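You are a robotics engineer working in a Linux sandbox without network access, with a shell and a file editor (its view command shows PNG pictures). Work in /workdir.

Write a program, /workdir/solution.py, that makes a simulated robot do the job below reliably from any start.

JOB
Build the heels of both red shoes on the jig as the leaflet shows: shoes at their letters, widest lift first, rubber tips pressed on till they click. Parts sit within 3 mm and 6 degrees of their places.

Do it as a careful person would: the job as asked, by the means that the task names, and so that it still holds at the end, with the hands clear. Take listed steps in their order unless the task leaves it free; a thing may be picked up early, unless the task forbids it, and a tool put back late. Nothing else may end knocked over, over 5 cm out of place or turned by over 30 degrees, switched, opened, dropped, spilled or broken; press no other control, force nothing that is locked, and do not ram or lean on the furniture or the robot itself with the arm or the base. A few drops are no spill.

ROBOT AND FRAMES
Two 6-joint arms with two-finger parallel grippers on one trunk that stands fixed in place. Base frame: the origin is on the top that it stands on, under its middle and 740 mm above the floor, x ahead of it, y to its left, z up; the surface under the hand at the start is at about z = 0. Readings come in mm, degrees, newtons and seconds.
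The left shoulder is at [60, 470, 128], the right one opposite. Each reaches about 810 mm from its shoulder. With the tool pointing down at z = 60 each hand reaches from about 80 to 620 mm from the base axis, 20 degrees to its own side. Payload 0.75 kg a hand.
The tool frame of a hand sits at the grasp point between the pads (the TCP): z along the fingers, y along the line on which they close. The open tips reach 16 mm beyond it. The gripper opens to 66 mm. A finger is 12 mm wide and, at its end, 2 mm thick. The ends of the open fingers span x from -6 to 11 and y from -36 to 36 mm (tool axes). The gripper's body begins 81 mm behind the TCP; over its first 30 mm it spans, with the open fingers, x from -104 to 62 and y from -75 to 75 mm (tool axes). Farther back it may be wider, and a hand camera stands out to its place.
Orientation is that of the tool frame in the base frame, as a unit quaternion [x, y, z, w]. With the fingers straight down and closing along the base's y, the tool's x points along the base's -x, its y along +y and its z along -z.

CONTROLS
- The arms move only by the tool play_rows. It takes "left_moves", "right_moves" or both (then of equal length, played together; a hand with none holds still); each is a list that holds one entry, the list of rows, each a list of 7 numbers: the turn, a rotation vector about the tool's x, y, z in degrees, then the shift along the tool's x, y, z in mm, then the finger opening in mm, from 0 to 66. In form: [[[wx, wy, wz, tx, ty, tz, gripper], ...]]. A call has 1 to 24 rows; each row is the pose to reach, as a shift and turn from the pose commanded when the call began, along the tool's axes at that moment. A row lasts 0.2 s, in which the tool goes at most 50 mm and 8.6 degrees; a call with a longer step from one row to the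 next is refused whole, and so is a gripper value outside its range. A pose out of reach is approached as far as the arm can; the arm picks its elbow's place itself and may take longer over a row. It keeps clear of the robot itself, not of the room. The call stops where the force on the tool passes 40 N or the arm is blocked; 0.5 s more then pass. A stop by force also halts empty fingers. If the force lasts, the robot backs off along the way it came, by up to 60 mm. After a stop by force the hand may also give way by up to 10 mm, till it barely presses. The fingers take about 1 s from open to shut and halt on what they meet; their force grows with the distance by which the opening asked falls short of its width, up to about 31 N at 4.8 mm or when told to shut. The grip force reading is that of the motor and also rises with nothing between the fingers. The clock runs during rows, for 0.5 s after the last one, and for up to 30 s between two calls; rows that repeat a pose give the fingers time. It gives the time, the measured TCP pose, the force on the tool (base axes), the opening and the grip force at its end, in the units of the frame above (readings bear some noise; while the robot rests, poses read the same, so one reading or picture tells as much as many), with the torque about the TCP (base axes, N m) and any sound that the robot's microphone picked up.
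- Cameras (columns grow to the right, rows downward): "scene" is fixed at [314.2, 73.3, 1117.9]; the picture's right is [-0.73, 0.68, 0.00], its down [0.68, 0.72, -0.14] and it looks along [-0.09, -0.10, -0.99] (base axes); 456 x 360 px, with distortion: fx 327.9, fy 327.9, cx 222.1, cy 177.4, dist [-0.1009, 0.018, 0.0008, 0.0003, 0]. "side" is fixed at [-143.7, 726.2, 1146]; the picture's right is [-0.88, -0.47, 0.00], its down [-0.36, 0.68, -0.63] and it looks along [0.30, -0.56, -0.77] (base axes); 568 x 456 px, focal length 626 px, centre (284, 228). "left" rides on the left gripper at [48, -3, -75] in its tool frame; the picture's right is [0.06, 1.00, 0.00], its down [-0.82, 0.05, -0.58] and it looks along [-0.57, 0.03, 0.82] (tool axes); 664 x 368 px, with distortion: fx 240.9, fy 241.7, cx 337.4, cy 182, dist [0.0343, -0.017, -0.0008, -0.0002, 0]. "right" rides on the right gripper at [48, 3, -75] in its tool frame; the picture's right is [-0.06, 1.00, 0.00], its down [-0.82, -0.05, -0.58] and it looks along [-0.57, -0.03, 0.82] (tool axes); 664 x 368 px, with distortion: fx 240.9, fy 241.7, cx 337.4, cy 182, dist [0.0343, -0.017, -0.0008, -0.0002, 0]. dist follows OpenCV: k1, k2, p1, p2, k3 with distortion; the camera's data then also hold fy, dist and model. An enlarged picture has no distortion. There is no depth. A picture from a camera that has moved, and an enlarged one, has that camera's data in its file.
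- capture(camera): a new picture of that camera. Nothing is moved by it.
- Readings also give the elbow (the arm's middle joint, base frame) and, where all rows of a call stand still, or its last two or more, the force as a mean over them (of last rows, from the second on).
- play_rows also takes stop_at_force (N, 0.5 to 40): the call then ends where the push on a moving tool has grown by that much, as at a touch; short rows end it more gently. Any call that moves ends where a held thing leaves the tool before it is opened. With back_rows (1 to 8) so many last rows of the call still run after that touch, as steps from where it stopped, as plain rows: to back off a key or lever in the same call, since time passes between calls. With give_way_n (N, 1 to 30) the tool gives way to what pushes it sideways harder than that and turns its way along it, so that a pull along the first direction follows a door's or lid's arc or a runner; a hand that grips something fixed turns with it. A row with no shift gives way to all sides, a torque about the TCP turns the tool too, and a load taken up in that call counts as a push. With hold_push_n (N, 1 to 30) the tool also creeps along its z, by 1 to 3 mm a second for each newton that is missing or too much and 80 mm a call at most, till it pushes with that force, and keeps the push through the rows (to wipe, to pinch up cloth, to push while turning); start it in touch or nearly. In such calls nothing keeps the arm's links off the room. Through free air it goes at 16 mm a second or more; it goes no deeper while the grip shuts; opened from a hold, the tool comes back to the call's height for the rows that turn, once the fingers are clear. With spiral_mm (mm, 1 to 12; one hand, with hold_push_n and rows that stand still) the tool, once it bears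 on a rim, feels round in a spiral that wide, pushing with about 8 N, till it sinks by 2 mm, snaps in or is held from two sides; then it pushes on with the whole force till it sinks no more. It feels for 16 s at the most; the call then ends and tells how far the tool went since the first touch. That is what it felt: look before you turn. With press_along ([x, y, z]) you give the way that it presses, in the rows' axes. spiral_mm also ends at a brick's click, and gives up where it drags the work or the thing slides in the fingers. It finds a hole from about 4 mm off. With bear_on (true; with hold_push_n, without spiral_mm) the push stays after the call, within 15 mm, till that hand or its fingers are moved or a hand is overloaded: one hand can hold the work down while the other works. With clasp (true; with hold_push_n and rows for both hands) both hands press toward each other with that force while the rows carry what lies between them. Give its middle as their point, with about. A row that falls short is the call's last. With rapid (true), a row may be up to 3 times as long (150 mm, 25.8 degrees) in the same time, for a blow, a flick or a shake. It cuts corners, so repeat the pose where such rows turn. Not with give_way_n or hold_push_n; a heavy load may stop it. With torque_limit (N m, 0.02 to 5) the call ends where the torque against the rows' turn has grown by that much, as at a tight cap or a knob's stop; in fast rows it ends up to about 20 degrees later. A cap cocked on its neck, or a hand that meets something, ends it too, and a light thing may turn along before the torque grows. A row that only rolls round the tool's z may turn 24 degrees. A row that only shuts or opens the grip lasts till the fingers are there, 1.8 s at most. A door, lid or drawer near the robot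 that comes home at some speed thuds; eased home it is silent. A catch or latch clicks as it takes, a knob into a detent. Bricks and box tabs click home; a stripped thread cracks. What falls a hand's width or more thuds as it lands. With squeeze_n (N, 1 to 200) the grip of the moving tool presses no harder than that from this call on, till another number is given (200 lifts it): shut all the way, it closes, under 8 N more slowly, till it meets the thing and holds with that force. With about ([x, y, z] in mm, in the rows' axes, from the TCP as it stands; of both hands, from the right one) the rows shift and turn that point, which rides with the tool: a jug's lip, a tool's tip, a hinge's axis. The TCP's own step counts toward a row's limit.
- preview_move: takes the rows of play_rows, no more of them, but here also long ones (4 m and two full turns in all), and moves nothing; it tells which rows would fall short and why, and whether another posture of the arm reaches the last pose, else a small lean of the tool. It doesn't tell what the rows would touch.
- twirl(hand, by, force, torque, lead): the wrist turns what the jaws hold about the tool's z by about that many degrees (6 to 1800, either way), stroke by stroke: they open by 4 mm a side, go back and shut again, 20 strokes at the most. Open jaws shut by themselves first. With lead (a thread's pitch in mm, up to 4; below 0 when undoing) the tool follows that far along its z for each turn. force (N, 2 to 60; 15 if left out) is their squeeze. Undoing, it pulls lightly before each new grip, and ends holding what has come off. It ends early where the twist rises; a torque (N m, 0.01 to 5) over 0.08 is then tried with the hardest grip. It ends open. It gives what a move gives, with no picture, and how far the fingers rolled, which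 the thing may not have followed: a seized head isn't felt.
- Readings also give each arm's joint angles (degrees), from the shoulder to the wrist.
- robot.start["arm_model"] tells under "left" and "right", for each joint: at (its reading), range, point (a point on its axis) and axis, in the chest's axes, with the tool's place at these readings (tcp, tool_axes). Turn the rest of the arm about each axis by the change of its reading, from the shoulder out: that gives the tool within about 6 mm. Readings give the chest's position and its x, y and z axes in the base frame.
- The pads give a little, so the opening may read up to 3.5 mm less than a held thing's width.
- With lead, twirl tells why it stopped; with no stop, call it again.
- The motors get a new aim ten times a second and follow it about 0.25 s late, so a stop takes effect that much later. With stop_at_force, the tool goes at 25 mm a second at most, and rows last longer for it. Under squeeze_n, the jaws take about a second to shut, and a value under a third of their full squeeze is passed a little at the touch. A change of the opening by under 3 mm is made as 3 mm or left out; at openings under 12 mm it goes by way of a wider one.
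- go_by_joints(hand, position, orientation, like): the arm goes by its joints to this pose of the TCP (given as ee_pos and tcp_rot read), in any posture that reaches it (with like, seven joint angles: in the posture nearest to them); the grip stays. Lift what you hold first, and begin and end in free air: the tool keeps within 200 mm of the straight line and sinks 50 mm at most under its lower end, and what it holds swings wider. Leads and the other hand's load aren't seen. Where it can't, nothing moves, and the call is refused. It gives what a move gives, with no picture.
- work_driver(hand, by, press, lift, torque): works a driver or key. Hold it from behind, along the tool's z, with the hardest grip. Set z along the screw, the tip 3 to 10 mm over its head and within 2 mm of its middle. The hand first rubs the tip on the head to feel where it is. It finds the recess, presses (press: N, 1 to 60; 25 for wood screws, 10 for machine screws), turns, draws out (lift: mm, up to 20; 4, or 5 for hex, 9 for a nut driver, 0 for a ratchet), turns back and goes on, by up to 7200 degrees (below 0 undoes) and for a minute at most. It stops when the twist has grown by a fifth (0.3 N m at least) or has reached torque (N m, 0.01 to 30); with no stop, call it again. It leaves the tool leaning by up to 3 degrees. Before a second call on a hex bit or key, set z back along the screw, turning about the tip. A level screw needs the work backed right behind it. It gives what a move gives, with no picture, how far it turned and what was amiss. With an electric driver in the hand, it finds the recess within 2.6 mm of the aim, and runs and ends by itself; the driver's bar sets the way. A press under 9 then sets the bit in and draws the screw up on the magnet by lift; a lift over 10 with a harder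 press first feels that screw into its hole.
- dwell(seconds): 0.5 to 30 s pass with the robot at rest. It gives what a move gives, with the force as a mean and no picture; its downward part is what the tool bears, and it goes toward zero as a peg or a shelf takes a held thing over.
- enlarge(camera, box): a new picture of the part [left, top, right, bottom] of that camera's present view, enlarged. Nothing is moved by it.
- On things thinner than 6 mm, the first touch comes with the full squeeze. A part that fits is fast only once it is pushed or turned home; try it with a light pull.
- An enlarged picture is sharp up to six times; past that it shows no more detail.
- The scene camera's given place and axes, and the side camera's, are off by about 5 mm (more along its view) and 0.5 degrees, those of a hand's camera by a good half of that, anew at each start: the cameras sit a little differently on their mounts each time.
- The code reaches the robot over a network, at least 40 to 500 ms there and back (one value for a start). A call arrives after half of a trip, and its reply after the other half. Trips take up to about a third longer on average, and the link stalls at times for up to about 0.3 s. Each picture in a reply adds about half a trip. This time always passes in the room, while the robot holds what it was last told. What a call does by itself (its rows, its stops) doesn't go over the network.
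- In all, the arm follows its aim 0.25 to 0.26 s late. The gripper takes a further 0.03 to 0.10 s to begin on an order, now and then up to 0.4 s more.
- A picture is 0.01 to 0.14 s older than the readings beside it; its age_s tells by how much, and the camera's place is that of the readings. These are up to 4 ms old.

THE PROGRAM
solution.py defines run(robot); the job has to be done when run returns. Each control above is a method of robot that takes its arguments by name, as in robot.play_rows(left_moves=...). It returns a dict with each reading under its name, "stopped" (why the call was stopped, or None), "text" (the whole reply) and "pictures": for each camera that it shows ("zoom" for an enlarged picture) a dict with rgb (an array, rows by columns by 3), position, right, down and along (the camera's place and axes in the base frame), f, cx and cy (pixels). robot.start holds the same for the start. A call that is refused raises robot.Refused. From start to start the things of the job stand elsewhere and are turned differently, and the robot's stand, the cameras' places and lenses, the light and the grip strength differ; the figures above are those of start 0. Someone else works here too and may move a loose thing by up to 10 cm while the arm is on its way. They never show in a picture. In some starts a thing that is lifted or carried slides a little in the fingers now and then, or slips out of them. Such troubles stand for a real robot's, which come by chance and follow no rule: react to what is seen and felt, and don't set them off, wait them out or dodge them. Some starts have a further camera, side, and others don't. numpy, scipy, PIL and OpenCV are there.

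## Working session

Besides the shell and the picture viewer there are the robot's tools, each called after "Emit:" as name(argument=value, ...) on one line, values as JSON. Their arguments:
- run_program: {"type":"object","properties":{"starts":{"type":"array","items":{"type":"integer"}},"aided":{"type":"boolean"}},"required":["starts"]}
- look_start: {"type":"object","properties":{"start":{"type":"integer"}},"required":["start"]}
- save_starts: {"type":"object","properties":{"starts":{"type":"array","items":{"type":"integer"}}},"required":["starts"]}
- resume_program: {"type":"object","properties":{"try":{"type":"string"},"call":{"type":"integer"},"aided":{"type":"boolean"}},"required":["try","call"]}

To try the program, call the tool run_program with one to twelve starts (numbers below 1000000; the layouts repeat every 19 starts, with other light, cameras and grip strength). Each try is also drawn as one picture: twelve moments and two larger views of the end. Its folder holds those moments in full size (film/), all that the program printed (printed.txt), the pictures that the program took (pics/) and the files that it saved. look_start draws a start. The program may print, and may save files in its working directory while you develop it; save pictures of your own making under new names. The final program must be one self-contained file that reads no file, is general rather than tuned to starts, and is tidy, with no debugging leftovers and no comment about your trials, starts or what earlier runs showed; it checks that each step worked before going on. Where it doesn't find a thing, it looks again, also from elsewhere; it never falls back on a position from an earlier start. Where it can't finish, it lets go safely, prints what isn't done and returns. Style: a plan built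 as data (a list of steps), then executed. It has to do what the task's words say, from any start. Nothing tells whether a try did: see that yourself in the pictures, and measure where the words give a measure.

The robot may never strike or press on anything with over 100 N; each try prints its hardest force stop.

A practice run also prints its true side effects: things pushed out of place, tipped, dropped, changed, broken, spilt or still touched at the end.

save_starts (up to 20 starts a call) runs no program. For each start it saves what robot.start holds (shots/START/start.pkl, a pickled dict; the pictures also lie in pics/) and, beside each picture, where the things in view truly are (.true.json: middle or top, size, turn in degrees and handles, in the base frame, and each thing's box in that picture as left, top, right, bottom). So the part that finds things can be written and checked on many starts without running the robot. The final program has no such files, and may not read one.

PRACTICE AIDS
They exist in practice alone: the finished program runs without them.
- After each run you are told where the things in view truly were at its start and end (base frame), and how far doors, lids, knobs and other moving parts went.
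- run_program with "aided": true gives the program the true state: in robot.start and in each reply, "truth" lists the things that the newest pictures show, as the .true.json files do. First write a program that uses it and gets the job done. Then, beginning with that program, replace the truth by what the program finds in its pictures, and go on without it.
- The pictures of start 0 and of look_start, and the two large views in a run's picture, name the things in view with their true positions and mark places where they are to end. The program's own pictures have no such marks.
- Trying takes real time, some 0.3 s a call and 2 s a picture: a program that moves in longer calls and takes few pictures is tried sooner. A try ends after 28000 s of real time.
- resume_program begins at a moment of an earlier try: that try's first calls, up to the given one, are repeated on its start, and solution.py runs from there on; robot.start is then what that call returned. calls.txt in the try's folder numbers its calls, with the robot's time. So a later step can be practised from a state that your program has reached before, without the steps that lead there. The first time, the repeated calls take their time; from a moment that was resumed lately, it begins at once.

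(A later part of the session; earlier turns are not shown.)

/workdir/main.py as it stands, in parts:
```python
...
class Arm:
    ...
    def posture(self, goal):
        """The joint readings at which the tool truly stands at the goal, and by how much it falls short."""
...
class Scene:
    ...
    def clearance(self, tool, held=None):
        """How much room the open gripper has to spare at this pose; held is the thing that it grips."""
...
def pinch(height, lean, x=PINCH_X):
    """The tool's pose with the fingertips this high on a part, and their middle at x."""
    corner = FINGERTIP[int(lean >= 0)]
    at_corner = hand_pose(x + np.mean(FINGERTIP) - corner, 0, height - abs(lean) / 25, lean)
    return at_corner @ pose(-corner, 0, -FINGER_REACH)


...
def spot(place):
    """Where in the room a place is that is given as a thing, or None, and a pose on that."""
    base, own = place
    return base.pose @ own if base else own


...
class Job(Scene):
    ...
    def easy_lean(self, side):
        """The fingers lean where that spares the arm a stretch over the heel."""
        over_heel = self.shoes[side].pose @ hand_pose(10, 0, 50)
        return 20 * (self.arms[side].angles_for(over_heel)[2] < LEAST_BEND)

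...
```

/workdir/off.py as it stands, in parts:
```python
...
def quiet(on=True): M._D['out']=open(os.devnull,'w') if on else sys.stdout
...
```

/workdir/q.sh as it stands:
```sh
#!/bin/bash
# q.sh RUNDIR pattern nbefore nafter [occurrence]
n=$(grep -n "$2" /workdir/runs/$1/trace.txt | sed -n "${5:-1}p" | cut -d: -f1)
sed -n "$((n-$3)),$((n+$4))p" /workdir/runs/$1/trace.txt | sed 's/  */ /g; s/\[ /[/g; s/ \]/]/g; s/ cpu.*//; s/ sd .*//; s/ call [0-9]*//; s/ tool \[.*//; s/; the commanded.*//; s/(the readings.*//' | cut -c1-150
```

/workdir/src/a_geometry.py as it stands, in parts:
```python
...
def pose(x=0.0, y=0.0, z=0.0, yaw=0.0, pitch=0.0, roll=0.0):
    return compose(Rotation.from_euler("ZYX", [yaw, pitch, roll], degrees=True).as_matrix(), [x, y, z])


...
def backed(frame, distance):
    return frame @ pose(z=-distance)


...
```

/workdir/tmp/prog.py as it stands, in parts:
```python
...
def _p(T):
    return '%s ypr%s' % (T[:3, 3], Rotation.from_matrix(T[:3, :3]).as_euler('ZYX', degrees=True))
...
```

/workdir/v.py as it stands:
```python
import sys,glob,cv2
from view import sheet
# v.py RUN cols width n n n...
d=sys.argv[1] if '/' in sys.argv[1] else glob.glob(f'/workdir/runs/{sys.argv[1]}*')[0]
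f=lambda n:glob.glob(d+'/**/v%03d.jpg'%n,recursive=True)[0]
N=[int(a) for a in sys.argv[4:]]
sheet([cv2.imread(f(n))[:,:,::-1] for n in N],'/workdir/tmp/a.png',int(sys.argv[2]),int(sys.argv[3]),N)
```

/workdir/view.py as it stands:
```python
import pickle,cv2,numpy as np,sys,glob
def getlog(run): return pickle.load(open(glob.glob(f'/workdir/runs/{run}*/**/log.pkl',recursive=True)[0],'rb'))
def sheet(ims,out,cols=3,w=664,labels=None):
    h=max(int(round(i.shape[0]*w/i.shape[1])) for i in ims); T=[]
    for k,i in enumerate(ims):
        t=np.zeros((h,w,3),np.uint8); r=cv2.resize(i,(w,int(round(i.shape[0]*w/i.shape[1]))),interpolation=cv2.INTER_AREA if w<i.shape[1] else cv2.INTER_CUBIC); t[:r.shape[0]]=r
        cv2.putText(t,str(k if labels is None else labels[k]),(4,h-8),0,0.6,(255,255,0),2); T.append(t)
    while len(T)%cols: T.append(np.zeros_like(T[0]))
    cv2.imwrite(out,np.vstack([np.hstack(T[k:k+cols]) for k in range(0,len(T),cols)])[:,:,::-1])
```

Emit:
run_program(starts=[311,310,324,325,328,329,330,334,335,337,341,320])

```text
start 311: the program ran to its end; ended at 712 s after 360 calls; force stops 0; side effects: none; picture: runs/037_start311/film.png
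truly, at the start (base frame, mm): heeling jig middle [330.0, 75.0, 59.0], turned -90.0 degrees; left red shoe middle [347.0, 248.0, 73.0], turned 1.0 degrees; brown heel lift middle [344.0, 347.0, 20.0], turned 1.0 degrees; cream heel lift middle [259.0, 346.0, 20.0], turned 1.0 degrees; orange heel lift middle [429.0, 348.0, 20.0], turned 1.0 degrees; grey heel lift middle [343.0, 429.0, 20.0], turned 1.0 degrees; right red shoe middle [340.0, -109.0, 73.0], turned 1.0 degrees; brown heel lift middle [425.0, -290.0, 20.0], turned 1.0 degrees; cream heel lift middle [340.0, -291.0, 20.0], turned 1.0 degrees; orange heel lift middle [255.0, -209.0, 20.0], turned 1.0 degrees; grey heel lift middle [340.0, -209.0, 20.0], turned 1.0 degrees; rubber heel tip middle [428.0, 430.0, 20.0], turned 1.0 degrees; rubber heel tip middle [256.0, -291.0, 20.0], turned 1.0 degrees; right heel parts board middle [341.0, -197.0, 51.0], turned -89.0 degrees; left heel parts board middle [346.0, 335.0, 51.0], turned -89.0 degrees; leaflet middle [594.0, 86.0, 133.0], turned -90.0 degrees
truly, at the end (base frame, mm): heeling jig middle [330.0, 75.0, 59.0], turned -90.0 degrees; left red shoe middle [330.0, 128.0, 89.0], turned 0.0 degrees; brown heel lift middle [245.0, 127.0, 115.0], turned 0.0 degrees; cream heel lift middle [245.0, 127.0, 122.0], turned 0.0 degrees; orange heel lift middle [245.0, 127.0, 129.0], turned 0.0 degrees; grey heel lift middle [245.0, 127.0, 136.0], turned 0.0 degrees; right red shoe middle [330.0, 23.0, 89.0], turned 0.0 degrees; brown heel lift middle [245.0, 23.0, 115.0], turned 0.0 degrees; cream heel lift middle [245.0, 24.0, 122.0], turned 0.0 degrees; orange heel lift middle [245.0, 24.0, 129.0], turned 0.0 degrees; grey heel lift middle [245.0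, 24.0, 136.0], turned 0.0 degrees; rubber heel tip middle [245.0, 127.0, 144.0], turned 1.0 degrees; rubber heel tip middle [245.0, 23.0, 144.0], turned 1.0 degrees; left heel parts board middle [346.0, 335.0, 51.0], turned -89.0 degrees; right heel parts board middle [341.0, -197.0, 51.0], turned -89.0 degrees; duster middle [264.0, 605.0, 19.0], its own corners [[333.0, 650.0, 1.0], [312.0, 576.0, 18.0], [174.0, 554.0, 1.0], [177.0, 636.0, 11.0]], 24% lying open
Both heels are built.

start 310: the program ran to its end; ended at 677 s after 366 calls; force stops 0; side effects: none; picture: runs/037_start310/film.png
truly, at the start (base frame, mm): heeling jig middle [330.0, 75.0, 59.0], turned -90.0 degrees; left red shoe middle [346.0, 249.0, 73.0], turned -1.0 degrees; brown heel lift middle [346.0, 348.0, 20.0], turned -1.0 degrees; cream heel lift middle [261.0, 349.0, 20.0], turned -1.0 degrees; orange heel lift middle [431.0, 347.0, 20.0], turned -1.0 degrees; grey heel lift middle [347.0, 430.0, 20.0], turned -1.0 degrees; right red shoe middle [336.0, -117.0, 73.0], turned 3.0 degrees; brown heel lift middle [429.0, -294.0, 20.0], turned 3.0 degrees; cream heel lift middle [344.0, -298.0, 20.0], turned 3.0 degrees; orange heel lift middle [255.0, -221.0, 20.0], turned 3.0 degrees; grey heel lift middle [340.0, -216.0, 20.0], turned 3.0 degrees; rubber heel tip middle [432.0, 429.0, 20.0], turned -1.0 degrees; rubber heel tip middle [260.0, -303.0, 20.0], turned 3.0 degrees; right heel parts board middle [341.0, -204.0, 51.0], turned -87.0 degrees; left heel parts board middle [347.0, 336.0, 51.0], turned -91.0 degrees; leaflet middle [629.0, 25.0, 133.0], turned -93.0 degrees
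truly, at the end (base frame, mm): heeling jig middle [330.0, 75.0, 59.0], turned -90.0 degrees; left red shoe middle [330.0, 128.0, 89.0], turned 0.0 degrees; brown heel lift middle [245.0, 127.0, 115.0], turned 1.0 degrees; cream heel lift middle [245.0, 127.0, 122.0], turned 0.0 degrees; orange heel lift middle [245.0, 126.0, 129.0], turned 1.0 degrees; grey heel lift middle [245.0, 127.0, 136.0], turned 0.0 degrees; right red shoe middle [330.0, 22.0, 89.0], turned 0.0 degrees; brown heel lift middle [244.0, 23.0, 115.0], turned 0.0 degrees; cream heel lift middle [245.0, 23.0, 122.0], turned 0.0 degrees; orange heel lift middle [245.0, 22.0, 129.0], turned 0.0 degrees; grey heel lift middle [245.0, 23.0, 136.0], turned 0.0 degrees; rubber heel tip middle [245.0, 127.0, 144.0], turned 0.0 degrees; rubber heel tip middle [245.0, 23.0, 144.0], turned 1.0 degrees; left heel parts board middle [348.0, 336.0, 51.0], turned -91.0 degrees; right heel parts board middle [341.0, -204.0, 51.0], turned -87.0 degrees; duster middle [264.0, 605.0, 19.0], its own corners [[333.0, 650.0, 1.0], [312.0, 576.0, 18.0], [174.0, 554.0, 1.0], [177.0, 636.0, 11.0]], 24% lying open
Both heels are built.

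start 324: the program ran to its end; ended at 656 s after 357 calls; force stops 0; side effects: none; picture: runs/037_start324/film.png
truly, at the start (base frame, mm): heeling jig middle [330.0, 75.0, 59.0], turned -90.0 degrees; left red shoe middle [343.0, 246.0, 73.0], turned -2.0 degrees; brown heel lift middle [345.0, 345.0, 20.0], turned -2.0 degrees; cream heel lift middle [260.0, 349.0, 20.0], turned -2.0 degrees; orange heel lift middle [430.0, 342.0, 20.0], turned -2.0 degrees; grey heel lift middle [349.0, 427.0, 20.0], turned -2.0 degrees; right red shoe middle [327.0, -114.0, 73.0], turned 7.0 degrees; brown heel lift middle [432.0, -283.0, 20.0], turned 7.0 degrees; cream heel lift middle [348.0, -294.0, 20.0], turned 7.0 degrees; orange heel lift middle [253.0, -223.0, 20.0], turned 7.0 degrees; grey heel lift middle [338.0, -212.0, 20.0], turned 7.0 degrees; rubber heel tip middle [434.0, 424.0, 20.0], turned -2.0 degrees; rubber heel tip middle [264.0, -304.0, 20.0], turned 7.0 degrees; right heel parts board middle [338.0, -200.0, 51.0], turned -83.0 degrees; left heel parts board middle [347.0, 333.0, 51.0], turned -92.0 degrees; leaflet middle [614.0, -9.0, 133.0], turned -94.0 degrees
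truly, at the end (base frame, mm): heeling jig middle [330.0, 75.0, 59.0], turned -90.0 degrees; left red shoe middle [330.0, 128.0, 89.0], turned 0.0 degrees; brown heel lift middle [245.0, 127.0, 115.0], turned 0.0 degrees; cream heel lift middle [245.0, 127.0, 122.0], turned 0.0 degrees; orange heel lift middle [245.0, 127.0, 129.0], turned 0.0 degrees; grey heel lift middle [245.0, 127.0, 136.0], turned 0.0 degrees; right red shoe middle [330.0, 22.0, 89.0], turned 0.0 degrees; brown heel lift middle [245.0, 22.0, 115.0], turned 0.0 degrees; cream heel lift middle [245.0, 22.0, 122.0], turned 0.0 degrees; orange heel lift middle [245.0, 23.0, 129.0], turned 0.0 degrees; grey heel lift middle [245.0, 22.0, 136.0], turned 0.0 degrees; rubber heel tip middle [245.0, 127.0, 144.0], turned -1.0 degrees; rubber heel tip middle [245.0, 23.0, 144.0], turned 0.0 degrees; left heel parts board middle [347.0, 333.0, 51.0], turned -92.0 degrees; right heel parts board middle [337.0, -201.0, 51.0], turned -83.0 degrees; duster middle [264.0, 605.0, 19.0], its own corners [[333.0, 650.0, 1.0], [312.0, 576.0, 18.0], [174.0, 554.0, 1.0], [177.0, 636.0, 11.0]], 24% lying open
Both heels are built.

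start 325: the program ran to its end; ended at 846 s after 445 calls; force stops 0; side effects: none; picture: runs/037_start325/film.png
truly, at the start (base frame, mm): heeling jig middle [330.0, 75.0, 59.0], turned -90.0 degrees; left red shoe middle [314.0, 243.0, 67.0], turned -1.0 degrees; brown heel lift middle [338.0, 357.0, 20.0], turned 0.0 degrees; cream heel lift middle [253.0, 357.0, 20.0], turned 0.0 degrees; orange heel lift middle [423.0, 357.0, 20.0], turned 0.0 degrees; grey heel lift middle [339.0, 439.0, 20.0], turned 0.0 degrees; right red shoe middle [303.0, -77.0, 33.0], turned -147.0 degrees; brown heel lift middle [448.0, -288.0, 20.0], turned -2.0 degrees; cream heel lift middle [364.0, -285.0, 20.0], turned -2.0 degrees; orange heel lift middle [281.0, -200.0, 20.0], turned -2.0 degrees; grey heel lift middle [366.0, -203.0, 20.0], turned -2.0 degrees; rubber heel tip middle [424.0, 439.0, 20.0], turned 0.0 degrees; rubber heel tip middle [279.0, -282.0, 20.0], turned -2.0 degrees; right heel parts board middle [368.0, -191.0, 51.0], turned -92.0 degrees; left heel parts board middle [340.0, 345.0, 51.0], turned -90.0 degrees; leaflet middle [636.0, 131.0, 133.0], turned -93.0 degrees
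truly, at the end (base frame, mm): heeling jig middle [330.0, 75.0, 59.0], turned -90.0 degrees; left red shoe middle [330.0, 128.0, 89.0], turned 0.0 degrees; brown heel lift middle [245.0, 127.0, 115.0], turned 0.0 degrees; cream heel lift middle [245.0, 127.0, 122.0], turned 0.0 degrees; orange heel lift middle [245.0, 127.0, 129.0], turned 0.0 degrees; grey heel lift middle [245.0, 127.0, 136.0], turned 0.0 degrees; right red shoe middle [330.0, 22.0, 89.0], turned 0.0 degrees; brown heel lift middle [245.0, 23.0, 115.0], turned 1.0 degrees; cream heel lift middle [245.0, 22.0, 122.0], turned 0.0 degrees; orange heel lift middle [245.0, 22.0, 129.0], turned 0.0 degrees; grey heel lift middle [245.0, 22.0, 136.0], turned 0.0 degrees; rubber heel tip middle [245.0, 127.0, 144.0], turned 0.0 degrees; rubber heel tip middle [245.0, 23.0, 144.0], turned 0.0 degrees; left heel parts board middle [340.0, 345.0, 51.0], turned -90.0 degrees; right heel parts board middle [368.0, -191.0, 51.0], turned -92.0 degrees; duster middle [264.0, 605.0, 19.0], its own corners [[333.0, 650.0, 1.0], [312.0, 576.0, 18.0], [174.0, 554.0, 1.0], [177.0, 636.0, 11.0]], 24% lying open
Setback at 'set the right shoe on the jig': the right shoe has yet to be taken by its waist
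Setback at 'set the right shoe on the jig': the right shoe does not sit on the jig
Both heels are built.

start 328: the program ran to its end; ended at 736 s after 346 calls; force stops 0; side effects: none; picture: runs/037_start328/film.png
truly, at the start (base frame, mm): heeling jig middle [330.0, 75.0, 59.0], turned -90.0 degrees; left red shoe middle [338.0, 266.0, 73.0], turned -1.0 degrees; brown heel lift middle [339.0, 366.0, 20.0], turned -1.0 degrees; cream heel lift middle [254.0, 368.0, 20.0], turned -1.0 degrees; orange heel lift middle [424.0, 364.0, 20.0], turned -1.0 degrees; grey heel lift middle [341.0, 448.0, 20.0], turned -1.0 degrees; right red shoe middle [305.0, -87.0, 36.0], turned 10.0 degrees; brown heel lift middle [460.0, -279.0, 20.0], turned 3.0 degrees; cream heel lift middle [376.0, -284.0, 20.0], turned 3.0 degrees; orange heel lift middle [286.0, -207.0, 20.0], turned 3.0 degrees; grey heel lift middle [371.0, -202.0, 20.0], turned 3.0 degrees; rubber heel tip middle [426.0, 446.0, 20.0], turned -1.0 degrees; rubber heel tip middle [291.0, -288.0, 20.0], turned 3.0 degrees; right heel parts board middle [372.0, -190.0, 51.0], turned -87.0 degrees; left heel parts board middle [340.0, 354.0, 51.0], turned -91.0 degrees; leaflet middle [639.0, -2.0, 133.0], turned -89.0 degrees
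truly, at the end (base frame, mm): heeling jig middle [330.0, 75.0, 59.0], turned -90.0 degrees; left red shoe middle [330.0, 128.0, 89.0], turned 0.0 degrees; brown heel lift middle [244.0, 127.0, 115.0], turned 0.0 degrees; cream heel lift middle [244.0, 127.0, 122.0], turned 0.0 degrees; orange heel lift middle [244.0, 127.0, 129.0], turned 0.0 degrees; grey heel lift middle [245.0, 127.0, 136.0], turned 0.0 degrees; right red shoe middle [330.0, 22.0, 89.0], turned 0.0 degrees; brown heel lift middle [245.0, 23.0, 115.0], turned 0.0 degrees; cream heel lift middle [245.0, 23.0, 122.0], turned 0.0 degrees; orange heel lift middle [245.0, 22.0, 129.0], turned 0.0 degrees; grey heel lift middle [245.0, 22.0, 136.0], turned 0.0 degrees; rubber heel tip middle [244.0, 127.0, 144.0], turned 0.0 degrees; rubber heel tip middle [245.0, 23.0, 144.0], turned 0.0 degrees; left heel parts board middle [340.0, 354.0, 51.0], turned -91.0 degrees; right heel parts board middle [372.0, -190.0, 51.0], turned -87.0 degrees; duster middle [264.0, 605.0, 19.0], its own corners [[333.0, 650.0, 1.0], [312.0, 576.0, 18.0], [174.0, 554.0, 1.0], [177.0, 636.0, 11.0]], 24% lying open
Both heels are built.

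start 329: the program ran to its end; ended at 765 s after 341 calls; force stops 0; side effects: none; picture: runs/037_start329/film.png
truly, at the start (base frame, mm): heeling jig middle [330.0, 75.0, 59.0], turned -90.0 degrees; left red shoe middle [346.0, 249.0, 73.0], turned -1.0 degrees; brown heel lift middle [346.0, 348.0, 20.0], turned -1.0 degrees; cream heel lift middle [261.0, 349.0, 20.0], turned -1.0 degrees; orange heel lift middle [431.0, 347.0, 20.0], turned -1.0 degrees; grey heel lift middle [347.0, 430.0, 20.0], turned -1.0 degrees; right red shoe middle [336.0, -117.0, 73.0], turned 3.0 degrees; brown heel lift middle [429.0, -294.0, 20.0], turned 3.0 degrees; cream heel lift middle [344.0, -298.0, 20.0], turned 3.0 degrees; orange heel lift middle [255.0, -221.0, 20.0], turned 3.0 degrees; grey heel lift middle [340.0, -216.0, 20.0], turned 3.0 degrees; rubber heel tip middle [432.0, 429.0, 20.0], turned -1.0 degrees; rubber heel tip middle [260.0, -303.0, 20.0], turned 3.0 degrees; right heel parts board middle [341.0, -204.0, 51.0], turned -87.0 degrees; left heel parts board middle [347.0, 336.0, 51.0], turned -91.0 degrees; leaflet middle [629.0, 25.0, 133.0], turned -93.0 degrees
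truly, at the end (base frame, mm): heeling jig middle [330.0, 75.0, 59.0], turned -90.0 degrees; left red shoe middle [330.0, 128.0, 89.0], turned 0.0 degrees; brown heel lift middle [245.0, 127.0, 115.0], turned 0.0 degrees; cream heel lift middle [245.0, 127.0, 122.0], turned 2.0 degrees; orange heel lift middle [245.0, 127.0, 129.0], turned 0.0 degrees; grey heel lift middle [245.0, 127.0, 136.0], turned 0.0 degrees; right red shoe middle [330.0, 22.0, 89.0], turned 0.0 degrees; brown heel lift middle [245.0, 23.0, 115.0], turned 0.0 degrees; cream heel lift middle [245.0, 23.0, 122.0], turned 1.0 degrees; orange heel lift middle [245.0, 23.0, 129.0], turned 1.0 degrees; grey heel lift middle [245.0, 23.0, 136.0], turned 0.0 degrees; rubber heel tip middle [245.0, 127.0, 144.0], turned 0.0 degrees; rubber heel tip middle [245.0, 23.0, 144.0], turned 0.0 degrees; left heel parts board middle [347.0, 336.0, 51.0], turned -91.0 degrees; right heel parts board middle [341.0, -204.0, 51.0], turned -87.0 degrees; duster middle [264.0, 605.0, 19.0], its own corners [[333.0, 650.0, 1.0], [312.0, 576.0, 18.0], [174.0, 554.0, 1.0], [177.0, 636.0, 11.0]], 24% lying open
Both heels are built.

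start 330: the program ran to its end; ended at 744 s after 345 calls; force stops 0; side effects: none; picture: runs/037_start330/film.png
truly, at the start (base frame, mm): heeling jig middle [330.0, 75.0, 59.0], turned -90.0 degrees; left red shoe middle [347.0, 248.0, 73.0], turned 1.0 degrees; brown heel lift middle [344.0, 347.0, 20.0], turned 1.0 degrees; cream heel lift middle [259.0, 346.0, 20.0], turned 1.0 degrees; orange heel lift middle [429.0, 348.0, 20.0], turned 1.0 degrees; grey heel lift middle [343.0, 429.0, 20.0], turned 1.0 degrees; right red shoe middle [340.0, -109.0, 73.0], turned 1.0 degrees; brown heel lift middle [425.0, -290.0, 20.0], turned 1.0 degrees; cream heel lift middle [340.0, -291.0, 20.0], turned 1.0 degrees; orange heel lift middle [255.0, -209.0, 20.0], turned 1.0 degrees; grey heel lift middle [340.0, -209.0, 20.0], turned 1.0 degrees; rubber heel tip middle [428.0, 430.0, 20.0], turned 1.0 degrees; rubber heel tip middle [256.0, -291.0, 20.0], turned 1.0 degrees; right heel parts board middle [341.0, -197.0, 51.0], turned -89.0 degrees; left heel parts board middle [346.0, 335.0, 51.0], turned -89.0 degrees; leaflet middle [594.0, 86.0, 133.0], turned -90.0 degrees
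truly, at the end (base frame, mm): heeling jig middle [330.0, 75.0, 59.0], turned -90.0 degrees; left red shoe middle [330.0, 128.0, 89.0], turned 0.0 degrees; brown heel lift middle [245.0, 127.0, 115.0], turned 0.0 degrees; cream heel lift middle [245.0, 127.0, 122.0], turned 0.0 degrees; orange heel lift middle [245.0, 127.0, 129.0], turned 0.0 degrees; grey heel lift middle [245.0, 128.0, 136.0], turned 0.0 degrees; right red shoe middle [330.0, 23.0, 89.0], turned 0.0 degrees; brown heel lift middle [244.0, 23.0, 115.0], turned -1.0 degrees; cream heel lift middle [245.0, 23.0, 122.0], turned 0.0 degrees; orange heel lift middle [245.0, 23.0, 129.0], turned 0.0 degrees; grey heel lift middle [245.0, 23.0, 136.0], turned 0.0 degrees; rubber heel tip middle [245.0, 127.0, 144.0], turned 0.0 degrees; rubber heel tip middle [245.0, 23.0, 144.0], turned 1.0 degrees; left heel parts board middle [346.0, 335.0, 51.0], turned -89.0 degrees; right heel parts board middle [341.0, -197.0, 51.0], turned -89.0 degrees; duster middle [264.0, 605.0, 19.0], its own corners [[333.0, 650.0, 1.0], [312.0, 576.0, 18.0], [174.0, 554.0, 1.0], [177.0, 636.0, 11.0]], 24% lying open
Both heels are built.

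start 334: the program ran to its end; ended at 769 s after 353 calls; force stops 0; side effects: none; picture: runs/037_start334/film.png
truly, at the start (base frame, mm): heeling jig middle [330.0, 75.0, 59.0], turned -90.0 degrees; left red shoe middle [329.0, 279.0, 73.0], turned -5.0 degrees; brown heel lift middle [336.0, 378.0, 20.0], turned -5.0 degrees; cream heel lift middle [252.0, 386.0, 20.0], turned -5.0 degrees; orange heel lift middle [421.0, 370.0, 20.0], turned -5.0 degrees; grey heel lift middle [344.0, 460.0, 20.0], turned -5.0 degrees; right red shoe middle [340.0, -105.0, 73.0], turned 6.0 degrees; brown heel lift middle [441.0, -277.0, 20.0], turned 6.0 degrees; cream heel lift middle [356.0, -286.0, 20.0], turned 6.0 degrees; orange heel lift middle [264.0, -212.0, 20.0], turned 6.0 degrees; grey heel lift middle [348.0, -204.0, 20.0], turned 6.0 degrees; rubber heel tip middle [428.0, 452.0, 20.0], turned -5.0 degrees; rubber heel tip middle [272.0, -294.0, 20.0], turned 6.0 degrees; right heel parts board middle [349.0, -192.0, 51.0], turned -84.0 degrees; left heel parts board middle [337.0, 366.0, 51.0], turned -95.0 degrees; leaflet middle [624.0, 59.0, 133.0], turned -96.0 degrees
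truly, at the end (base frame, mm): heeling jig middle [330.0, 75.0, 59.0], turned -90.0 degrees; left red shoe middle [330.0, 128.0, 89.0], turned 0.0 degrees; brown heel lift middle [245.0, 127.0, 115.0], turned 0.0 degrees; cream heel lift middle [245.0, 128.0, 122.0], turned 0.0 degrees; orange heel lift middle [245.0, 127.0, 129.0], turned 0.0 degrees; grey heel lift middle [344.0, 460.0, 20.0], turned -5.0 degrees; right red shoe middle [329.0, 27.0, 90.0], turned 5.0 degrees; brown heel lift middle [243.0, 18.0, 115.0], turned 8.0 degrees; cream heel lift middle [243.0, 18.0, 122.0], turned 8.0 degrees; orange heel lift middle [244.0, 17.0, 129.0], turned 8.0 degrees; grey heel lift middle [205.0, 90.0, 12.0], turned -131.0 degrees; rubber heel tip middle [428.0, 452.0, 20.0], turned -5.0 degrees; rubber heel tip middle [272.0, -294.0, 20.0], turned 6.0 degrees; left heel parts board middle [337.0, 366.0, 51.0], turned -95.0 degrees; right heel parts board middle [349.0, -192.0, 51.0], turned -84.0 degrees; duster middle [264.0, 605.0, 19.0], its own corners [[333.0, 650.0, 1.0], [312.0, 576.0, 18.0], [174.0, 554.0, 1.0], [177.0, 636.0, 11.0]], 24% lying open
Setback at 'set the left shoe on the jig': the left shoe is not in the fingers
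Setback at 'put the grey lift on the right shoe': the right grey lift does not sit on the pins
Setback at 'put the grey lift on the right shoe': the right grey lift is not where it was
Setback at 'put the grey lift on the right shoe': the right grey lift is not where it was
Setback at 'put the grey lift on the right shoe': the right grey lift lies where the hand cannot take it
Setback at 'put the grey lift on the right shoe': the right grey lift lies where the hand cannot take it
Setback at 'put the grey lift on the right shoe': the right grey lift lies where the hand cannot take it
Setback at 'put the grey lift on the right shoe': the right grey lift lies where the hand cannot take it
Setback at 'put the grey lift on the right shoe': the right grey lift lies where the hand cannot take it
Setback at 'put the grey lift on the right shoe': the right grey lift lies where the hand cannot take it
Setback at 'put the grey lift on the right shoe': the right grey lift lies where the hand cannot take it
Setback at 'put the grey lift on the right shoe': the right grey lift lies where the hand cannot take it
Setback at 'put the grey lift on the right shoe': the right grey lift lies where the hand cannot take it
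Stopped: the right grey lift lies where the hand cannot take it
Not done: put the grey lift on the right shoe; put the grey lift on the left shoe; put the rubber tip on the right shoe; press the right tip home; put the rubber tip on the left shoe; press the left tip home; make sure of the left shoe; make sure of the right shoe

start 335: the program ran to its end; ended at 791 s after 353 calls; force stops 0; side effects: none; picture: runs/037_start335/film.png
truly, at the start (base frame, mm): heeling jig middle [330.0, 75.0, 59.0], turned -90.0 degrees; left red shoe middle [338.0, 262.0, 73.0], turned 2.0 degrees; brown heel lift middle [334.0, 361.0, 20.0], turned 2.0 degrees; cream heel lift middle [249.0, 359.0, 20.0], turned 2.0 degrees; orange heel lift middle [419.0, 363.0, 20.0], turned 2.0 degrees; grey heel lift middle [332.0, 443.0, 20.0], turned 2.0 degrees; right red shoe middle [336.0, -97.0, 73.0], turned 0.0 degrees; brown heel lift middle [419.0, -278.0, 20.0], turned 0.0 degrees; cream heel lift middle [334.0, -278.0, 20.0], turned 0.0 degrees; orange heel lift middle [249.0, -196.0, 20.0], turned 0.0 degrees; grey heel lift middle [334.0, -196.0, 20.0], turned 0.0 degrees; rubber heel tip middle [417.0, 445.0, 20.0], turned 2.0 degrees; rubber heel tip middle [249.0, -278.0, 20.0], turned 0.0 degrees; right heel parts board middle [336.0, -184.0, 51.0], turned -90.0 degrees; left heel parts board middle [336.0, 349.0, 51.0], turned -88.0 degrees; leaflet middle [632.0, 37.0, 133.0], turned -92.0 degrees
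truly, at the end (base frame, mm): heeling jig middle [330.0, 75.0, 59.0], turned -90.0 degrees; left red shoe middle [330.0, 128.0, 89.0], turned 0.0 degrees; brown heel lift middle [245.0, 127.0, 115.0], turned 0.0 degrees; cream heel lift middle [245.0, 127.0, 122.0], turned 0.0 degrees; orange heel lift middle [245.0, 127.0, 129.0], turned 0.0 degrees; grey heel lift middle [245.0, 127.0, 136.0], turned 0.0 degrees; right red shoe middle [330.0, 22.0, 89.0], turned 0.0 degrees; brown heel lift middle [245.0, 23.0, 115.0], turned 0.0 degrees; cream heel lift middle [245.0, 23.0, 122.0], turned 0.0 degrees; orange heel lift middle [245.0, 23.0, 129.0], turned 0.0 degrees; grey heel lift middle [245.0, 23.0, 136.0], turned 0.0 degrees; rubber heel tip middle [245.0, 127.0, 144.0], turned 0.0 degrees; rubber heel tip middle [245.0, 23.0, 144.0], turned 0.0 degrees; left heel parts board middle [336.0, 349.0, 51.0], turned -88.0 degrees; right heel parts board middle [336.0, -184.0, 51.0], turned -90.0 degrees; duster middle [264.0, 605.0, 19.0], its own corners [[333.0, 650.0, 1.0], [312.0, 576.0, 18.0], [174.0, 554.0, 1.0], [177.0, 636.0, 11.0]], 24% lying open
Setback at 'put the rubber tip on the right shoe': the right rubber tip did not go on
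Both heels are built.

start 337: the program ran to its end; ended at 725 s after 351 calls; force stops 0; side effects: none; picture: runs/037_start337/film.png
truly, at the start (base frame, mm): heeling jig middle [330.0, 75.0, 59.0], turned -90.0 degrees; left red shoe middle [344.0, 260.0, 73.0], turned 1.0 degrees; brown heel lift middle [340.0, 359.0, 20.0], turned 1.0 degrees; cream heel lift middle [255.0, 357.0, 20.0], turned 1.0 degrees; orange heel lift middle [425.0, 361.0, 20.0], turned 1.0 degrees; grey heel lift middle [339.0, 441.0, 20.0], turned 1.0 degrees; right red shoe middle [343.0, -92.0, 73.0], turned 0.0 degrees; brown heel lift middle [425.0, -274.0, 20.0], turned 0.0 degrees; cream heel lift middle [340.0, -274.0, 20.0], turned 0.0 degrees; orange heel lift middle [256.0, -191.0, 20.0], turned 0.0 degrees; grey heel lift middle [341.0, -192.0, 20.0], turned 0.0 degrees; rubber heel tip middle [424.0, 443.0, 20.0], turned 1.0 degrees; rubber heel tip middle [255.0, -273.0, 20.0], turned 0.0 degrees; right heel parts board middle [342.0, -180.0, 51.0], turned -90.0 degrees; left heel parts board middle [342.0, 347.0, 51.0], turned -89.0 degrees; leaflet middle [610.0, 168.0, 133.0], turned -97.0 degrees
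truly, at the end (base frame, mm): heeling jig middle [330.0, 75.0, 59.0], turned -90.0 degrees; left red shoe middle [330.0, 128.0, 89.0], turned 0.0 degrees; brown heel lift middle [245.0, 128.0, 115.0], turned 0.0 degrees; cream heel lift middle [245.0, 127.0, 122.0], turned 0.0 degrees; orange heel lift middle [245.0, 127.0, 129.0], turned 0.0 degrees; grey heel lift middle [245.0, 128.0, 136.0], turned 0.0 degrees; right red shoe middle [330.0, 22.0, 89.0], turned 0.0 degrees; brown heel lift middle [245.0, 23.0, 115.0], turned 0.0 degrees; cream heel lift middle [245.0, 23.0, 122.0], turned 0.0 degrees; orange heel lift middle [245.0, 23.0, 129.0], turned 0.0 degrees; grey heel lift middle [245.0, 23.0, 136.0], turned 0.0 degrees; rubber heel tip middle [245.0, 127.0, 144.0], turned 0.0 degrees; rubber heel tip middle [245.0, 23.0, 144.0], turned 0.0 degrees; left heel parts board middle [342.0, 347.0, 51.0], turned -89.0 degrees; right heel parts board middle [342.0, -180.0, 51.0], turned -90.0 degrees; duster middle [264.0, 605.0, 19.0], its own corners [[333.0, 650.0, 1.0], [312.0, 576.0, 18.0], [174.0, 554.0, 1.0], [177.0, 636.0, 11.0]], 24% lying open
Both heels are built.

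start 341: the program ran to its end; ended at 674 s after 365 calls; force stops 0; side effects: none; picture: runs/037_start341/film.png
truly, at the start (base frame, mm): heeling jig middle [330.0, 75.0, 59.0], turned -90.0 degrees; left red shoe middle [326.0, 258.0, 73.0], turned -9.0 degrees; brown heel lift middle [340.0, 357.0, 20.0], turned -9.0 degrees; cream heel lift middle [256.0, 369.0, 20.0], turned -9.0 degrees; orange heel lift middle [424.0, 344.0, 20.0], turned -9.0 degrees; grey heel lift middle [353.0, 438.0, 20.0], turned -9.0 degrees; right red shoe middle [325.0, -110.0, 73.0], turned 7.0 degrees; brown heel lift middle [428.0, -281.0, 20.0], turned 7.0 degrees; cream heel lift middle [344.0, -291.0, 20.0], turned 7.0 degrees; orange heel lift middle [250.0, -219.0, 20.0], turned 7.0 degrees; grey heel lift middle [335.0, -209.0, 20.0], turned 7.0 degrees; rubber heel tip middle [437.0, 425.0, 20.0], turned -9.0 degrees; rubber heel tip middle [260.0, -300.0, 20.0], turned 7.0 degrees; right heel parts board middle [335.0, -197.0, 51.0], turned -83.0 degrees; leaflet middle [602.0, 53.0, 133.0], turned -91.0 degrees; left heel parts board middle [340.0, 344.0, 51.0], turned -99.0 degrees
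truly, at the end (base frame, mm): heeling jig middle [330.0, 75.0, 59.0], turned -90.0 degrees; left red shoe middle [330.0, 128.0, 89.0], turned 0.0 degrees; brown heel lift middle [245.0, 126.0, 115.0], turned 0.0 degrees; cream heel lift middle [245.0, 127.0, 122.0], turned 0.0 degrees; orange heel lift middle [245.0, 127.0, 129.0], turned 0.0 degrees; grey heel lift middle [245.0, 127.0, 136.0], turned 2.0 degrees; right red shoe middle [330.0, 22.0, 89.0], turned 0.0 degrees; brown heel lift middle [245.0, 24.0, 115.0], turned 0.0 degrees; cream heel lift middle [245.0, 24.0, 122.0], turned 0.0 degrees; orange heel lift middle [245.0, 23.0, 129.0], turned 0.0 degrees; grey heel lift middle [245.0, 23.0, 136.0], turned 0.0 degrees; rubber heel tip middle [245.0, 127.0, 144.0], turned 0.0 degrees; rubber heel tip middle [245.0, 23.0, 144.0], turned 0.0 degrees; left heel parts board middle [340.0, 344.0, 51.0], turned -99.0 degrees; right heel parts board middle [335.0, -197.0, 51.0], turned -83.0 degrees; duster middle [264.0, 605.0, 19.0], its own corners [[333.0, 650.0, 1.0], [312.0, 576.0, 18.0], [174.0, 554.0, 1.0], [177.0, 636.0, 11.0]], 24% lying open
Setback at 'put the rubber tip on the right shoe': the right rubber tip did not go on
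Both heels are built.

start 320: the program ran to its end; ended at 756 s after 353 calls; force stops 0; side effects: none; picture: runs/037_start320/film.png
truly, at the start (base frame, mm): heeling jig middle [330.0, 25.0, 59.0], turned -90.0 degrees; left red shoe middle [347.0, 225.0, 73.0], turned 3.0 degrees; brown heel lift middle [340.0, 324.0, 20.0], turned 3.0 degrees; cream heel lift middle [255.0, 319.0, 20.0], turned 3.0 degrees; orange heel lift middle [425.0, 329.0, 20.0], turned 3.0 degrees; grey heel lift middle [335.0, 406.0, 20.0], turned 3.0 degrees; right red shoe middle [340.0, -158.0, 73.0], turned 0.0 degrees; brown heel lift middle [423.0, -339.0, 20.0], turned 0.0 degrees; cream heel lift middle [339.0, -339.0, 20.0], turned 0.0 degrees; orange heel lift middle [254.0, -257.0, 20.0], turned 0.0 degrees; grey heel lift middle [339.0, -257.0, 20.0], turned 0.0 degrees; rubber heel tip middle [420.0, 411.0, 20.0], turned 3.0 degrees; rubber heel tip middle [254.0, -339.0, 20.0], turned 0.0 degrees; right heel parts board middle [340.0, -245.0, 51.0], turned -90.0 degrees; leaflet middle [605.0, -48.0, 133.0], turned -86.0 degrees; left heel parts board middle [342.0, 312.0, 51.0], turned -87.0 degrees
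truly, at the end (base frame, mm): heeling jig middle [330.0, 25.0, 59.0], turned -90.0 degrees; left red shoe middle [330.0, 78.0, 89.0], turned 0.0 degrees; brown heel lift middle [245.0, 77.0, 115.0], turned 0.0 degrees; cream heel lift middle [245.0, 77.0, 122.0], turned 0.0 degrees; orange heel lift middle [245.0, 77.0, 129.0], turned 0.0 degrees; grey heel lift middle [245.0, 77.0, 136.0], turned 0.0 degrees; right red shoe middle [330.0, -27.0, 89.0], turned 0.0 degrees; brown heel lift middle [245.0, -27.0, 115.0], turned 0.0 degrees; cream heel lift middle [245.0, -27.0, 122.0], turned 0.0 degrees; orange heel lift middle [245.0, -27.0, 129.0], turned 0.0 degrees; grey heel lift middle [245.0, -27.0, 136.0], turned 0.0 degrees; rubber heel tip middle [245.0, 77.0, 144.0], turned 0.0 degrees; rubber heel tip middle [245.0, -27.0, 144.0], turned 1.0 degrees; left heel parts board middle [342.0, 312.0, 51.0], turned -87.0 degrees; right heel parts board middle [340.0, -245.0, 51.0], turned -90.0 degrees; duster middle [264.0, 555.0, 19.0], its own corners [[333.0, 600.0, 1.0], [312.0, 526.0, 18.0], [174.0, 504.0, 1.0], [177.0, 586.0, 11.0]], 24% lying open
Both heels are built.
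```

```bash
cd /workdir; ./q.sh 037_start334 "STEP put the grey lift on the right" 0 75 1 | cut -c1-170
```

```text
STEP put the grey lift on the right shoe
 play right 18 t453 [336.4 -206.5 82.] ypr[3.8 -19.7 0.3] trail [0.2 4.3 2.7] F [-0.2 -0.4 1.6] w 65.9 
PIC 85 right
 + right grey lift n66 sup0.88 sur2 col0.63 in room [353.7 -205.3 17.2] ypr[5.6 -0.2 -0.1]
 play right 10 t456 [352. -205.1 50.2] ypr[5.6 -20.2 -0.1] trail [0.7 4.3 4.9] F [-0.1 0.6 0.8] w 65.9 
PIC 86 right
 + right grey lift n66 sup0.91 sur2 col0.62 in room [353.5 -204.9 17.5] ypr[5.7 0.1 0.1]
 play right 7 t459 [355.6 -205.7 30.] ypr[5.7 -19.5 -0.8] trail [-0.8 2.6 2.8] F [-0.9 -0.6 1.2] w 65.9 
 == advance -1.4 miss [-1.8 -1.8 -2.2]
PIC 87 right
 + right grey lift n66 sup0.91 sur2 col0.59 in room [353.6 -205. 17.6] ypr[5.8 0.1 -0.]
 play right 1 t461 [355.8 -205.2 29.7] ypr[5.5 -19.5 -0.5] trail [-0.6 3. 2.6] F [-1.1 -0.5 4.3] w 42.6 
 play right 8 t463 [355.7 -205.9 63.3] ypr[5.8 -19.2 -0.9] trail [-3.4 -1.5 -8.] F [-0.2 0.2 -3.] w 42.6 
PIC 88 right
 + right grey lift n56 sup0.95 sur2 col0.48 in hand [-6.4 -0.6 -10.5] ypr[0.4 19.9 0.9]
 play right 26 t470 [252.5 23.2 173.3] ypr[0.5 -20.3 -2.] trail [-1.3 2.6 2.8] F [0.3 2.7 3.4] w 42.6 
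PIC 89 right
 + right grey lift n56 sup0.95 sur1 col0.55 in hand [-6.5 -0.6 -10.3] ypr[0.5 20. 1.]
 + right shoe n77 sup0.99 sur1 col0.21 in jig [-83.8 -52.5 111.7] ypr[0. -0.3 -0.2]
 play right 10 t474 [252. 22.8 162.] ypr[0.1 -20.3 -1.] trail [-0.7 2.9 2.8] F [-0.6 -1.2 1.8] w 42.6 
PIC 90 right
 + right grey lift n56 sup0.96 sur0 col0.52 in hand [-6.6 -0.6 -10.2] ypr[0.6 20. 1.]
 + right shoe n99 sup0.98 sur3 col0.25 in jig [-83.8 -52.5 111.7] ypr[0. -0.3 -0.2]
 play right 10 t477 [250.3 21.2 159.] ypr[0.2 -19.8 -1.8] trail [-2.2 1.5 -0.2] F [-2. -5.9 -1.4] w 42.6 
PIC 91 right
 + right grey lift n56 sup0.96 sur0 col0.51 in hand [-6.6 -0.7 -10.2] ypr[0.5 20. 0.9]
 + right shoe n104 sup1.00 sur0 col0.28 in jig [-83.8 -52.5 111.7] ypr[0. -0.3 -0.2]
 play right 10 t481 [250.6 23.5 163.1] ypr[0. -19.9 -0.3] trail [-2.6 2.9 1.9] F [0.4 2.7 2.3] w 42.6 
PIC 92 right
 + right grey lift n56 sup0.96 sur0 col0.50 in hand [-6.5 -0.7 -10.2] ypr[0.5 19.9 0.9]
 + right shoe n100 sup0.98 sur0 col0.27 in jig [-83.8 -52.5 111.6] ypr[0. -0.3 -0.2]
 play right 10 t484 [252.5 21.6 161.4] ypr[0.4 -20.2 -1.6] trail [-1.4 1.6 1.] F [-1.9 -6.7 -0.6] w 42.6 
PIC 93 right
 + right grey lift n56 sup0.96 sur0 col0.55 in hand [-6.5 -0.7 -10.2] ypr[0.5 19.9 0.8]
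 + right shoe n91 sup0.98 sur1 col0.25 in jig [-83.8 -52.5 111.6] ypr[0. -0.3 -0.2]
 play right 5 t486 [253.2 24.1 157.6] ypr[-0.2 -20.3 -0.7] trail [-0.4 3.6 5.8] F [-0.6 3.8 6.4] w 42.6 
 play right 3 t488 [253.1 25. 157.5] ypr[-0.1 -20.5 -0.] trail [-0.5 4.6 7.7] F [1.2 5.8 10.1] w 42.6 
 == advance 4.8 miss [1.6 2.4 4.8]
PIC 94 right
 + right grey lift n56 sup0.96 sur4 col0.53 in hand [-6.5 -0.7 -10.2] ypr[0.5 20.7 0.9]
 play right 1 t490 [253.1 23.5 152.2] ypr[0.1 -20.4 -0.7] trail [-0.6 3.1 2.6] F [0.4 2. 2.7] w 65.5 
 play right 8 t492 [254.2 24.2 183.4] ypr[0.7 -20.5 -0.6] trail [-1.4 0.4 -1.9] F [-1.6 -11. -3.8] w 65.5 
PIC 95 right
 + right shoe n100 sup0.89 sur1 col0.27 in jig [-83.7 -52.5 111.6] ypr[0. -0.3 -0.2]
 - jig n19 sup0.47 sur0 col0.17
 - right grey lift n66 sup0.05 sur0 col0.40
 + right grey lift n73 sup0.96 sur32 col0.57 WIDE5 in right shoe [1.8 2.9 31.2] ypr[-0.8 0.2 -26.8]
 play right 10 t496 [254.2 -21.9 180.9] ypr[0.6 -19.9 -1.] trail [-0.2 3.8 -7.4] F [1.3 9.7 0.8] w 65.5 
PIC 96 right
 + right shoe n83 sup0.98 sur1 col0.26 in jig [-83.7 -52.6 111.6] ypr[0. -0.3 -0.2]
 + right grey lift n63 sup1.00 sur1 col0.47 in right shoe [1.8 2.8 31.1] ypr[-0.8 0. -26.7]
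SETBACK the right grey lift does not sit on the pins
 play right 1 t497 [253.6 -21.3 180.8] ypr[0.5 -20.1 -0.9] trail [-0.2 3.7 -7.4] F [1.4 8.3 1.7] w 65.5 
STEP put the grey lift on the right shoe
 play right 32 t505 [231.5 58.9 191.3] ypr[77.7 -49.3 -100.] trail [-1.1 4.1 0.6] F [-0.3 -3.8 2.6] w 65.5 
PIC 97 right
 right grey lift no fit
 + right grey lift n40 sup0.57 sur5 col0.35 in right shoe [2.9 4.6 30.] ypr[-0.4 0.4 -26.3]
 play right 18 t512 [242.9 41.3 162.7] ypr[63.3 -49.3 -87.4] trail [-0.2 4.9 2.9] F [0.4 1.7 0.8] w 65.5 
PIC 98 right
 right grey lift no fit
 right grey lift no fit
SETBACK the right grey lift is not where it was
 play right 3 t514 [215.1 50.7 157.5] ypr[68.1 -48.8 -88.9] trail [2.4 2.6 -2.2] F [0.5 -9.9 1.] w 65.5 
 play right 1 t515 [215.2 50.5 155.] ypr[68.5 -48.7 -89.1] trail [2.5 2.6 -4.7] F [-0.7 8. -0.7] w 65.5 
STEP put the grey lift on the right shoe
 play right 29 t522 [155.8 -14.7 183.4] ypr[-1.2 1.8 -4.3] trail [0.1 4.8 -9.3] F [2.1 10.1 2.6] w 65.5 
PIC 99 right
 - left shoe n15 sup0.53 sur1 col0.03
 - right grey lift n75 sup0.48 sur3 col0.62
 - right grey lift n22 sup0.50 sur1 col0.65
 - right grey lift n30 sup0.30 sur8 col0.66
 - right grey lift n22 sup0.50 sur1 col0.63
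 - right grey lift n48 sup0.29 sur10 col0.60
 right grey lift no fit
 + right grey lift n74 sup1.00 sur2 col0.60 in room [250.5 23.8 144.2] ypr[0.6 -0.2 -26.7]
```

```bash
cd /workdir && python v.py 037_start334 2 900 94 95 96 97 98 99; cat > t77.py <<'EOF'
import sys,off,numpy as np
M=off.M; off.quiet()
np.set_printoptions(precision=1,suppress=True,linewidth=220)
O=off.Off('037_start334'); j=O.at(96,True); arm=O.arm; part=O.T['right grey lift']
print(M._p(part.pose),'easy',j.easy_lean('right'),np.linalg.norm((part.pose-M.spot(part.place))[:3,3]))
for lean in (20,0,35):
  g=part.pose@M.pinch(2.5,lean)
  for d in (52,17,0):
    G=M.backed(g,d); a,r=arm.posture(G); print(lean,d,M._p(G@M.pose(pitch=180)),a,r,'room',j.clearance(G,part))
print(arm.limits)
EOF
timeout 300 python t77.py; ./q.sh 037_start334 "STEP put the grey lift on the right" 0 175 1 | sed -n '76,175p' | grep -v "^ - \|no fit" | cut -c1-170 | head -50
```

```text
[250.6  24.7 143.7] ypr[ -0.5  -0.  -27. ] easy 20 10.751445308415693
20 52 [236.9  56.2 205.2] ypr[  8.9 -17.8 -28.5] [  92.4   68.8   25.  -100.1  115.3   52.1] 71.45994862369706 room 36.52448672854795
20 17 [248.7  41.1 176. ] ypr[  8.9 -17.8 -28.5] [ 90.6  68.8  25.  -91.1 117.6  54.5] 62.06552797882716 room 18.098313880399207
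20 0 [254.5  33.8 161.7] ypr[  8.9 -17.8 -28.5] [ 89.1  68.8  25.  -85.6 126.8  51.9] 64.23632764141027 room 8.79675566910586
0 52 [260.9  56.9 207.2] ypr[ -0.5  -0.  -27. ] [  90.5   68.8   25.  -100.3  113.6   46.2] 90.9100025426064 room 38.3752637688144
0 17 [260.7  41.  176. ] ypr[ -0.5  -0.  -27. ] [ 89.9  68.8  25.  -89.6 126.8  43.1] 87.72412397926455 room 19.49111166209344
0 0 [260.7  33.3 160.8] ypr[ -0.5  -0.  -27. ] [ 89.1  68.8  25.  -84.6 126.8  46.1] 80.61384030117249 room 9.404625175392507
35 52 [219.9  53.2 199. ] ypr[ 17.1 -30.8 -31.9] [ 93.7  68.8  25.  -98.8 116.9  56. ] 55.953650383179045 room 29.934752417624793
35 17 [239.9  40.  173.5] ypr[ 17.1 -30.8 -31.9] [ 85.   53.8  25.  -47.8 112.9  62.2] 7.370510602464948 room 17.07183974862074
35 0 [249.6  33.5 161.1] ypr[ 17.1 -30.8 -31.9] [ 83.7  55.   25.  -47.3 113.7  62.2] 4.6683854732577155 room 8.324334396729274
[[-173. -102.   26. -173. -103. -173.]
 [ 173.   68.  176.  173.  124.  173.]]
 + right grey lift n74 sup1.00 sur2 col0.60 in room [250.5 23.8 144.2] ypr[0.6 -0.2 -26.7]
 == hunt True
 play right 10 t527 [173.6 -27.1 184.6] ypr[24.3 3.9 -2.7] trail [-1.1 3.9 -7.6] F [0.6 7.6 1.7] w 65.5 
PIC 100 right
 + right grey lift n73 sup1.00 sur0 col0.56 in room [250.1 23.9 144.3] ypr[0.8 -0.2 -26.8]
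 play right 37 t537 [227. 52.6 188.7] ypr[77.4 -48.8 -100.4] trail [-1.2 3.7 3.] F [-0.6 0.7 1.8] w 65.5 
PIC 101 right
 + left shoe n41 sup0.68 sur11 col0.43 in room [248.6 126.4 112.4] ypr[0.1 -0.2 -0.]
SETBACK the right grey lift is not where it was
 play right 1 t539 [229.7 50. 191.9] ypr[75.9 -49.2 -99.5] trail [-1.2 3.6 2.4] F [-0.2 1.4 2.] w 65.5 
STEP put the grey lift on the right shoe
 play right 29 t547 [135. -9.5 181.5] ypr[-12.9 0.2 -4.] trail [-0.3 4.1 -8.9] F [0.8 9.1 3.2] w 65.5 
PIC 102 right
 + right grey lift n54 sup0.65 sur4 col0.34 in room [206.9 88.8 9.6] ypr[-129.8 7.4 2.8]
 == hunt True
 play right 12 t552 [134.7 -10.2 186.8] ypr[25.9 2.5 -2.4] trail [-0.9 4. -8.1] F [0.9 9.1 2.3] w 65.5 
PIC 103 right
 + right grey lift n68 sup0.74 sur5 col0.51 in room [206. 87.4 12.3] ypr[-131. 11.4 2.3]
SETBACK the right grey lift lies where the hand cannot take it
 play right 1 t561 [134.9 -10.1 187.7] ypr[25.8 2.5 -2.3] trail [-0.7 3.3 -7.5] F [0.3 5.8 1.2] w 65.5 
STEP put the grey lift on the right shoe
 play right 10 t564 [107.6 -11.7 185.8] ypr[-4.9 1.1 -3.5] trail [2.9 3.2 -8.8] F [1.2 9.3 2.3] w 65.5 
PIC 104 right
 + right grey lift n56 sup0.62 sur6 col0.55 in room [510.6 -61.7 8.8] ypr[76.9 5.3 12.]
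 == hunt True
 play right 23 t571 [386.2 -103.2 197.8] ypr[25.9 3.2 0.3] trail [-1.2 1.4 -0.4] F [-7.1 -7.8 -3.4] w 65.5 
PIC 105 right
 + right fingers n64 sup0.69 sur0 col0.63 in hand [0.1 -0.7 0.3] ypr[-179.9 0. 179.7]
 play right 19 t577 [196. -9.4 186.9] ypr[-16.2 1.1 -3.2] trail [2.3 3. -8.6] F [3. 9.6 1.9] w 65.5 
PIC 106 right
 + right grey lift n57 sup0.98 sur5 col0.52 in room [206.7 88.3 9.6] ypr[-130.6 10.1 5.]
 == hunt True
 play right 13 t583 [138.8 -10.1 186.1] ypr[25.2 2.7 -2.4] trail [3.1 3.8 -8.8] F [2.5 9.7 1.3] w 65.5 
PIC 107 right
 + left shoe n56 sup0.68 sur4 col0.56 in room [248.6 125.8 112.6] ypr[0.1 -0.1 -0.]
 + right grey lift n55 sup0.67 sur1 col0.48 in room [208.4 89.1 8.9] ypr[-130.9 10.2 6.9]
SETBACK the right grey lift lies where the hand cannot take it
 play right 1 t591 [138.2 -9.8 186.7] ypr[25.4 2.6 -2.4] trail [2.6 3.3 -8.3] F [0.7 7.9 0.4] w 65.5 
STEP put the grey lift on the right shoe
 play right 12 t594 [108.6 -12.4 187.2] ypr[-16.3 0.2 -3.7] trail [3.8 2.6 -7.3] F [0.5 4.6 0.5] w 65.5 
PIC 108 right
 + right grey lift n41 sup0.63 sur5 col0.63 in room [507.3 -70.6 10.8] ypr[75.1 4.7 12.6]
 == hunt True
 play right 26 t603 [388.5 -112.2 194.9] ypr[25.6 3. 0.2] trail [0.1 1.6 -0.6] F [-4.4 -4.9 -1.3] w 65.5 
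PIC 109 right
 + jig n65 sup0.69 sur8 col0.15 in room [332.7 73.8 0.9] ypr[0.3 0.1 -0.]
 play right 11 t607 [193.1 -13.4 195.4] ypr[-2.6 1.3 -2.6] trail [0.1 -1.4 -0.8] F [-1.7 -8.9 -2.6] w 65.5 
PIC 110 right
 + right grey lift n58 sup0.91 sur8 col0.53 in room [206.2 88.4 8.9] ypr[-130.5 8.7 6.5]
 == hunt True
```

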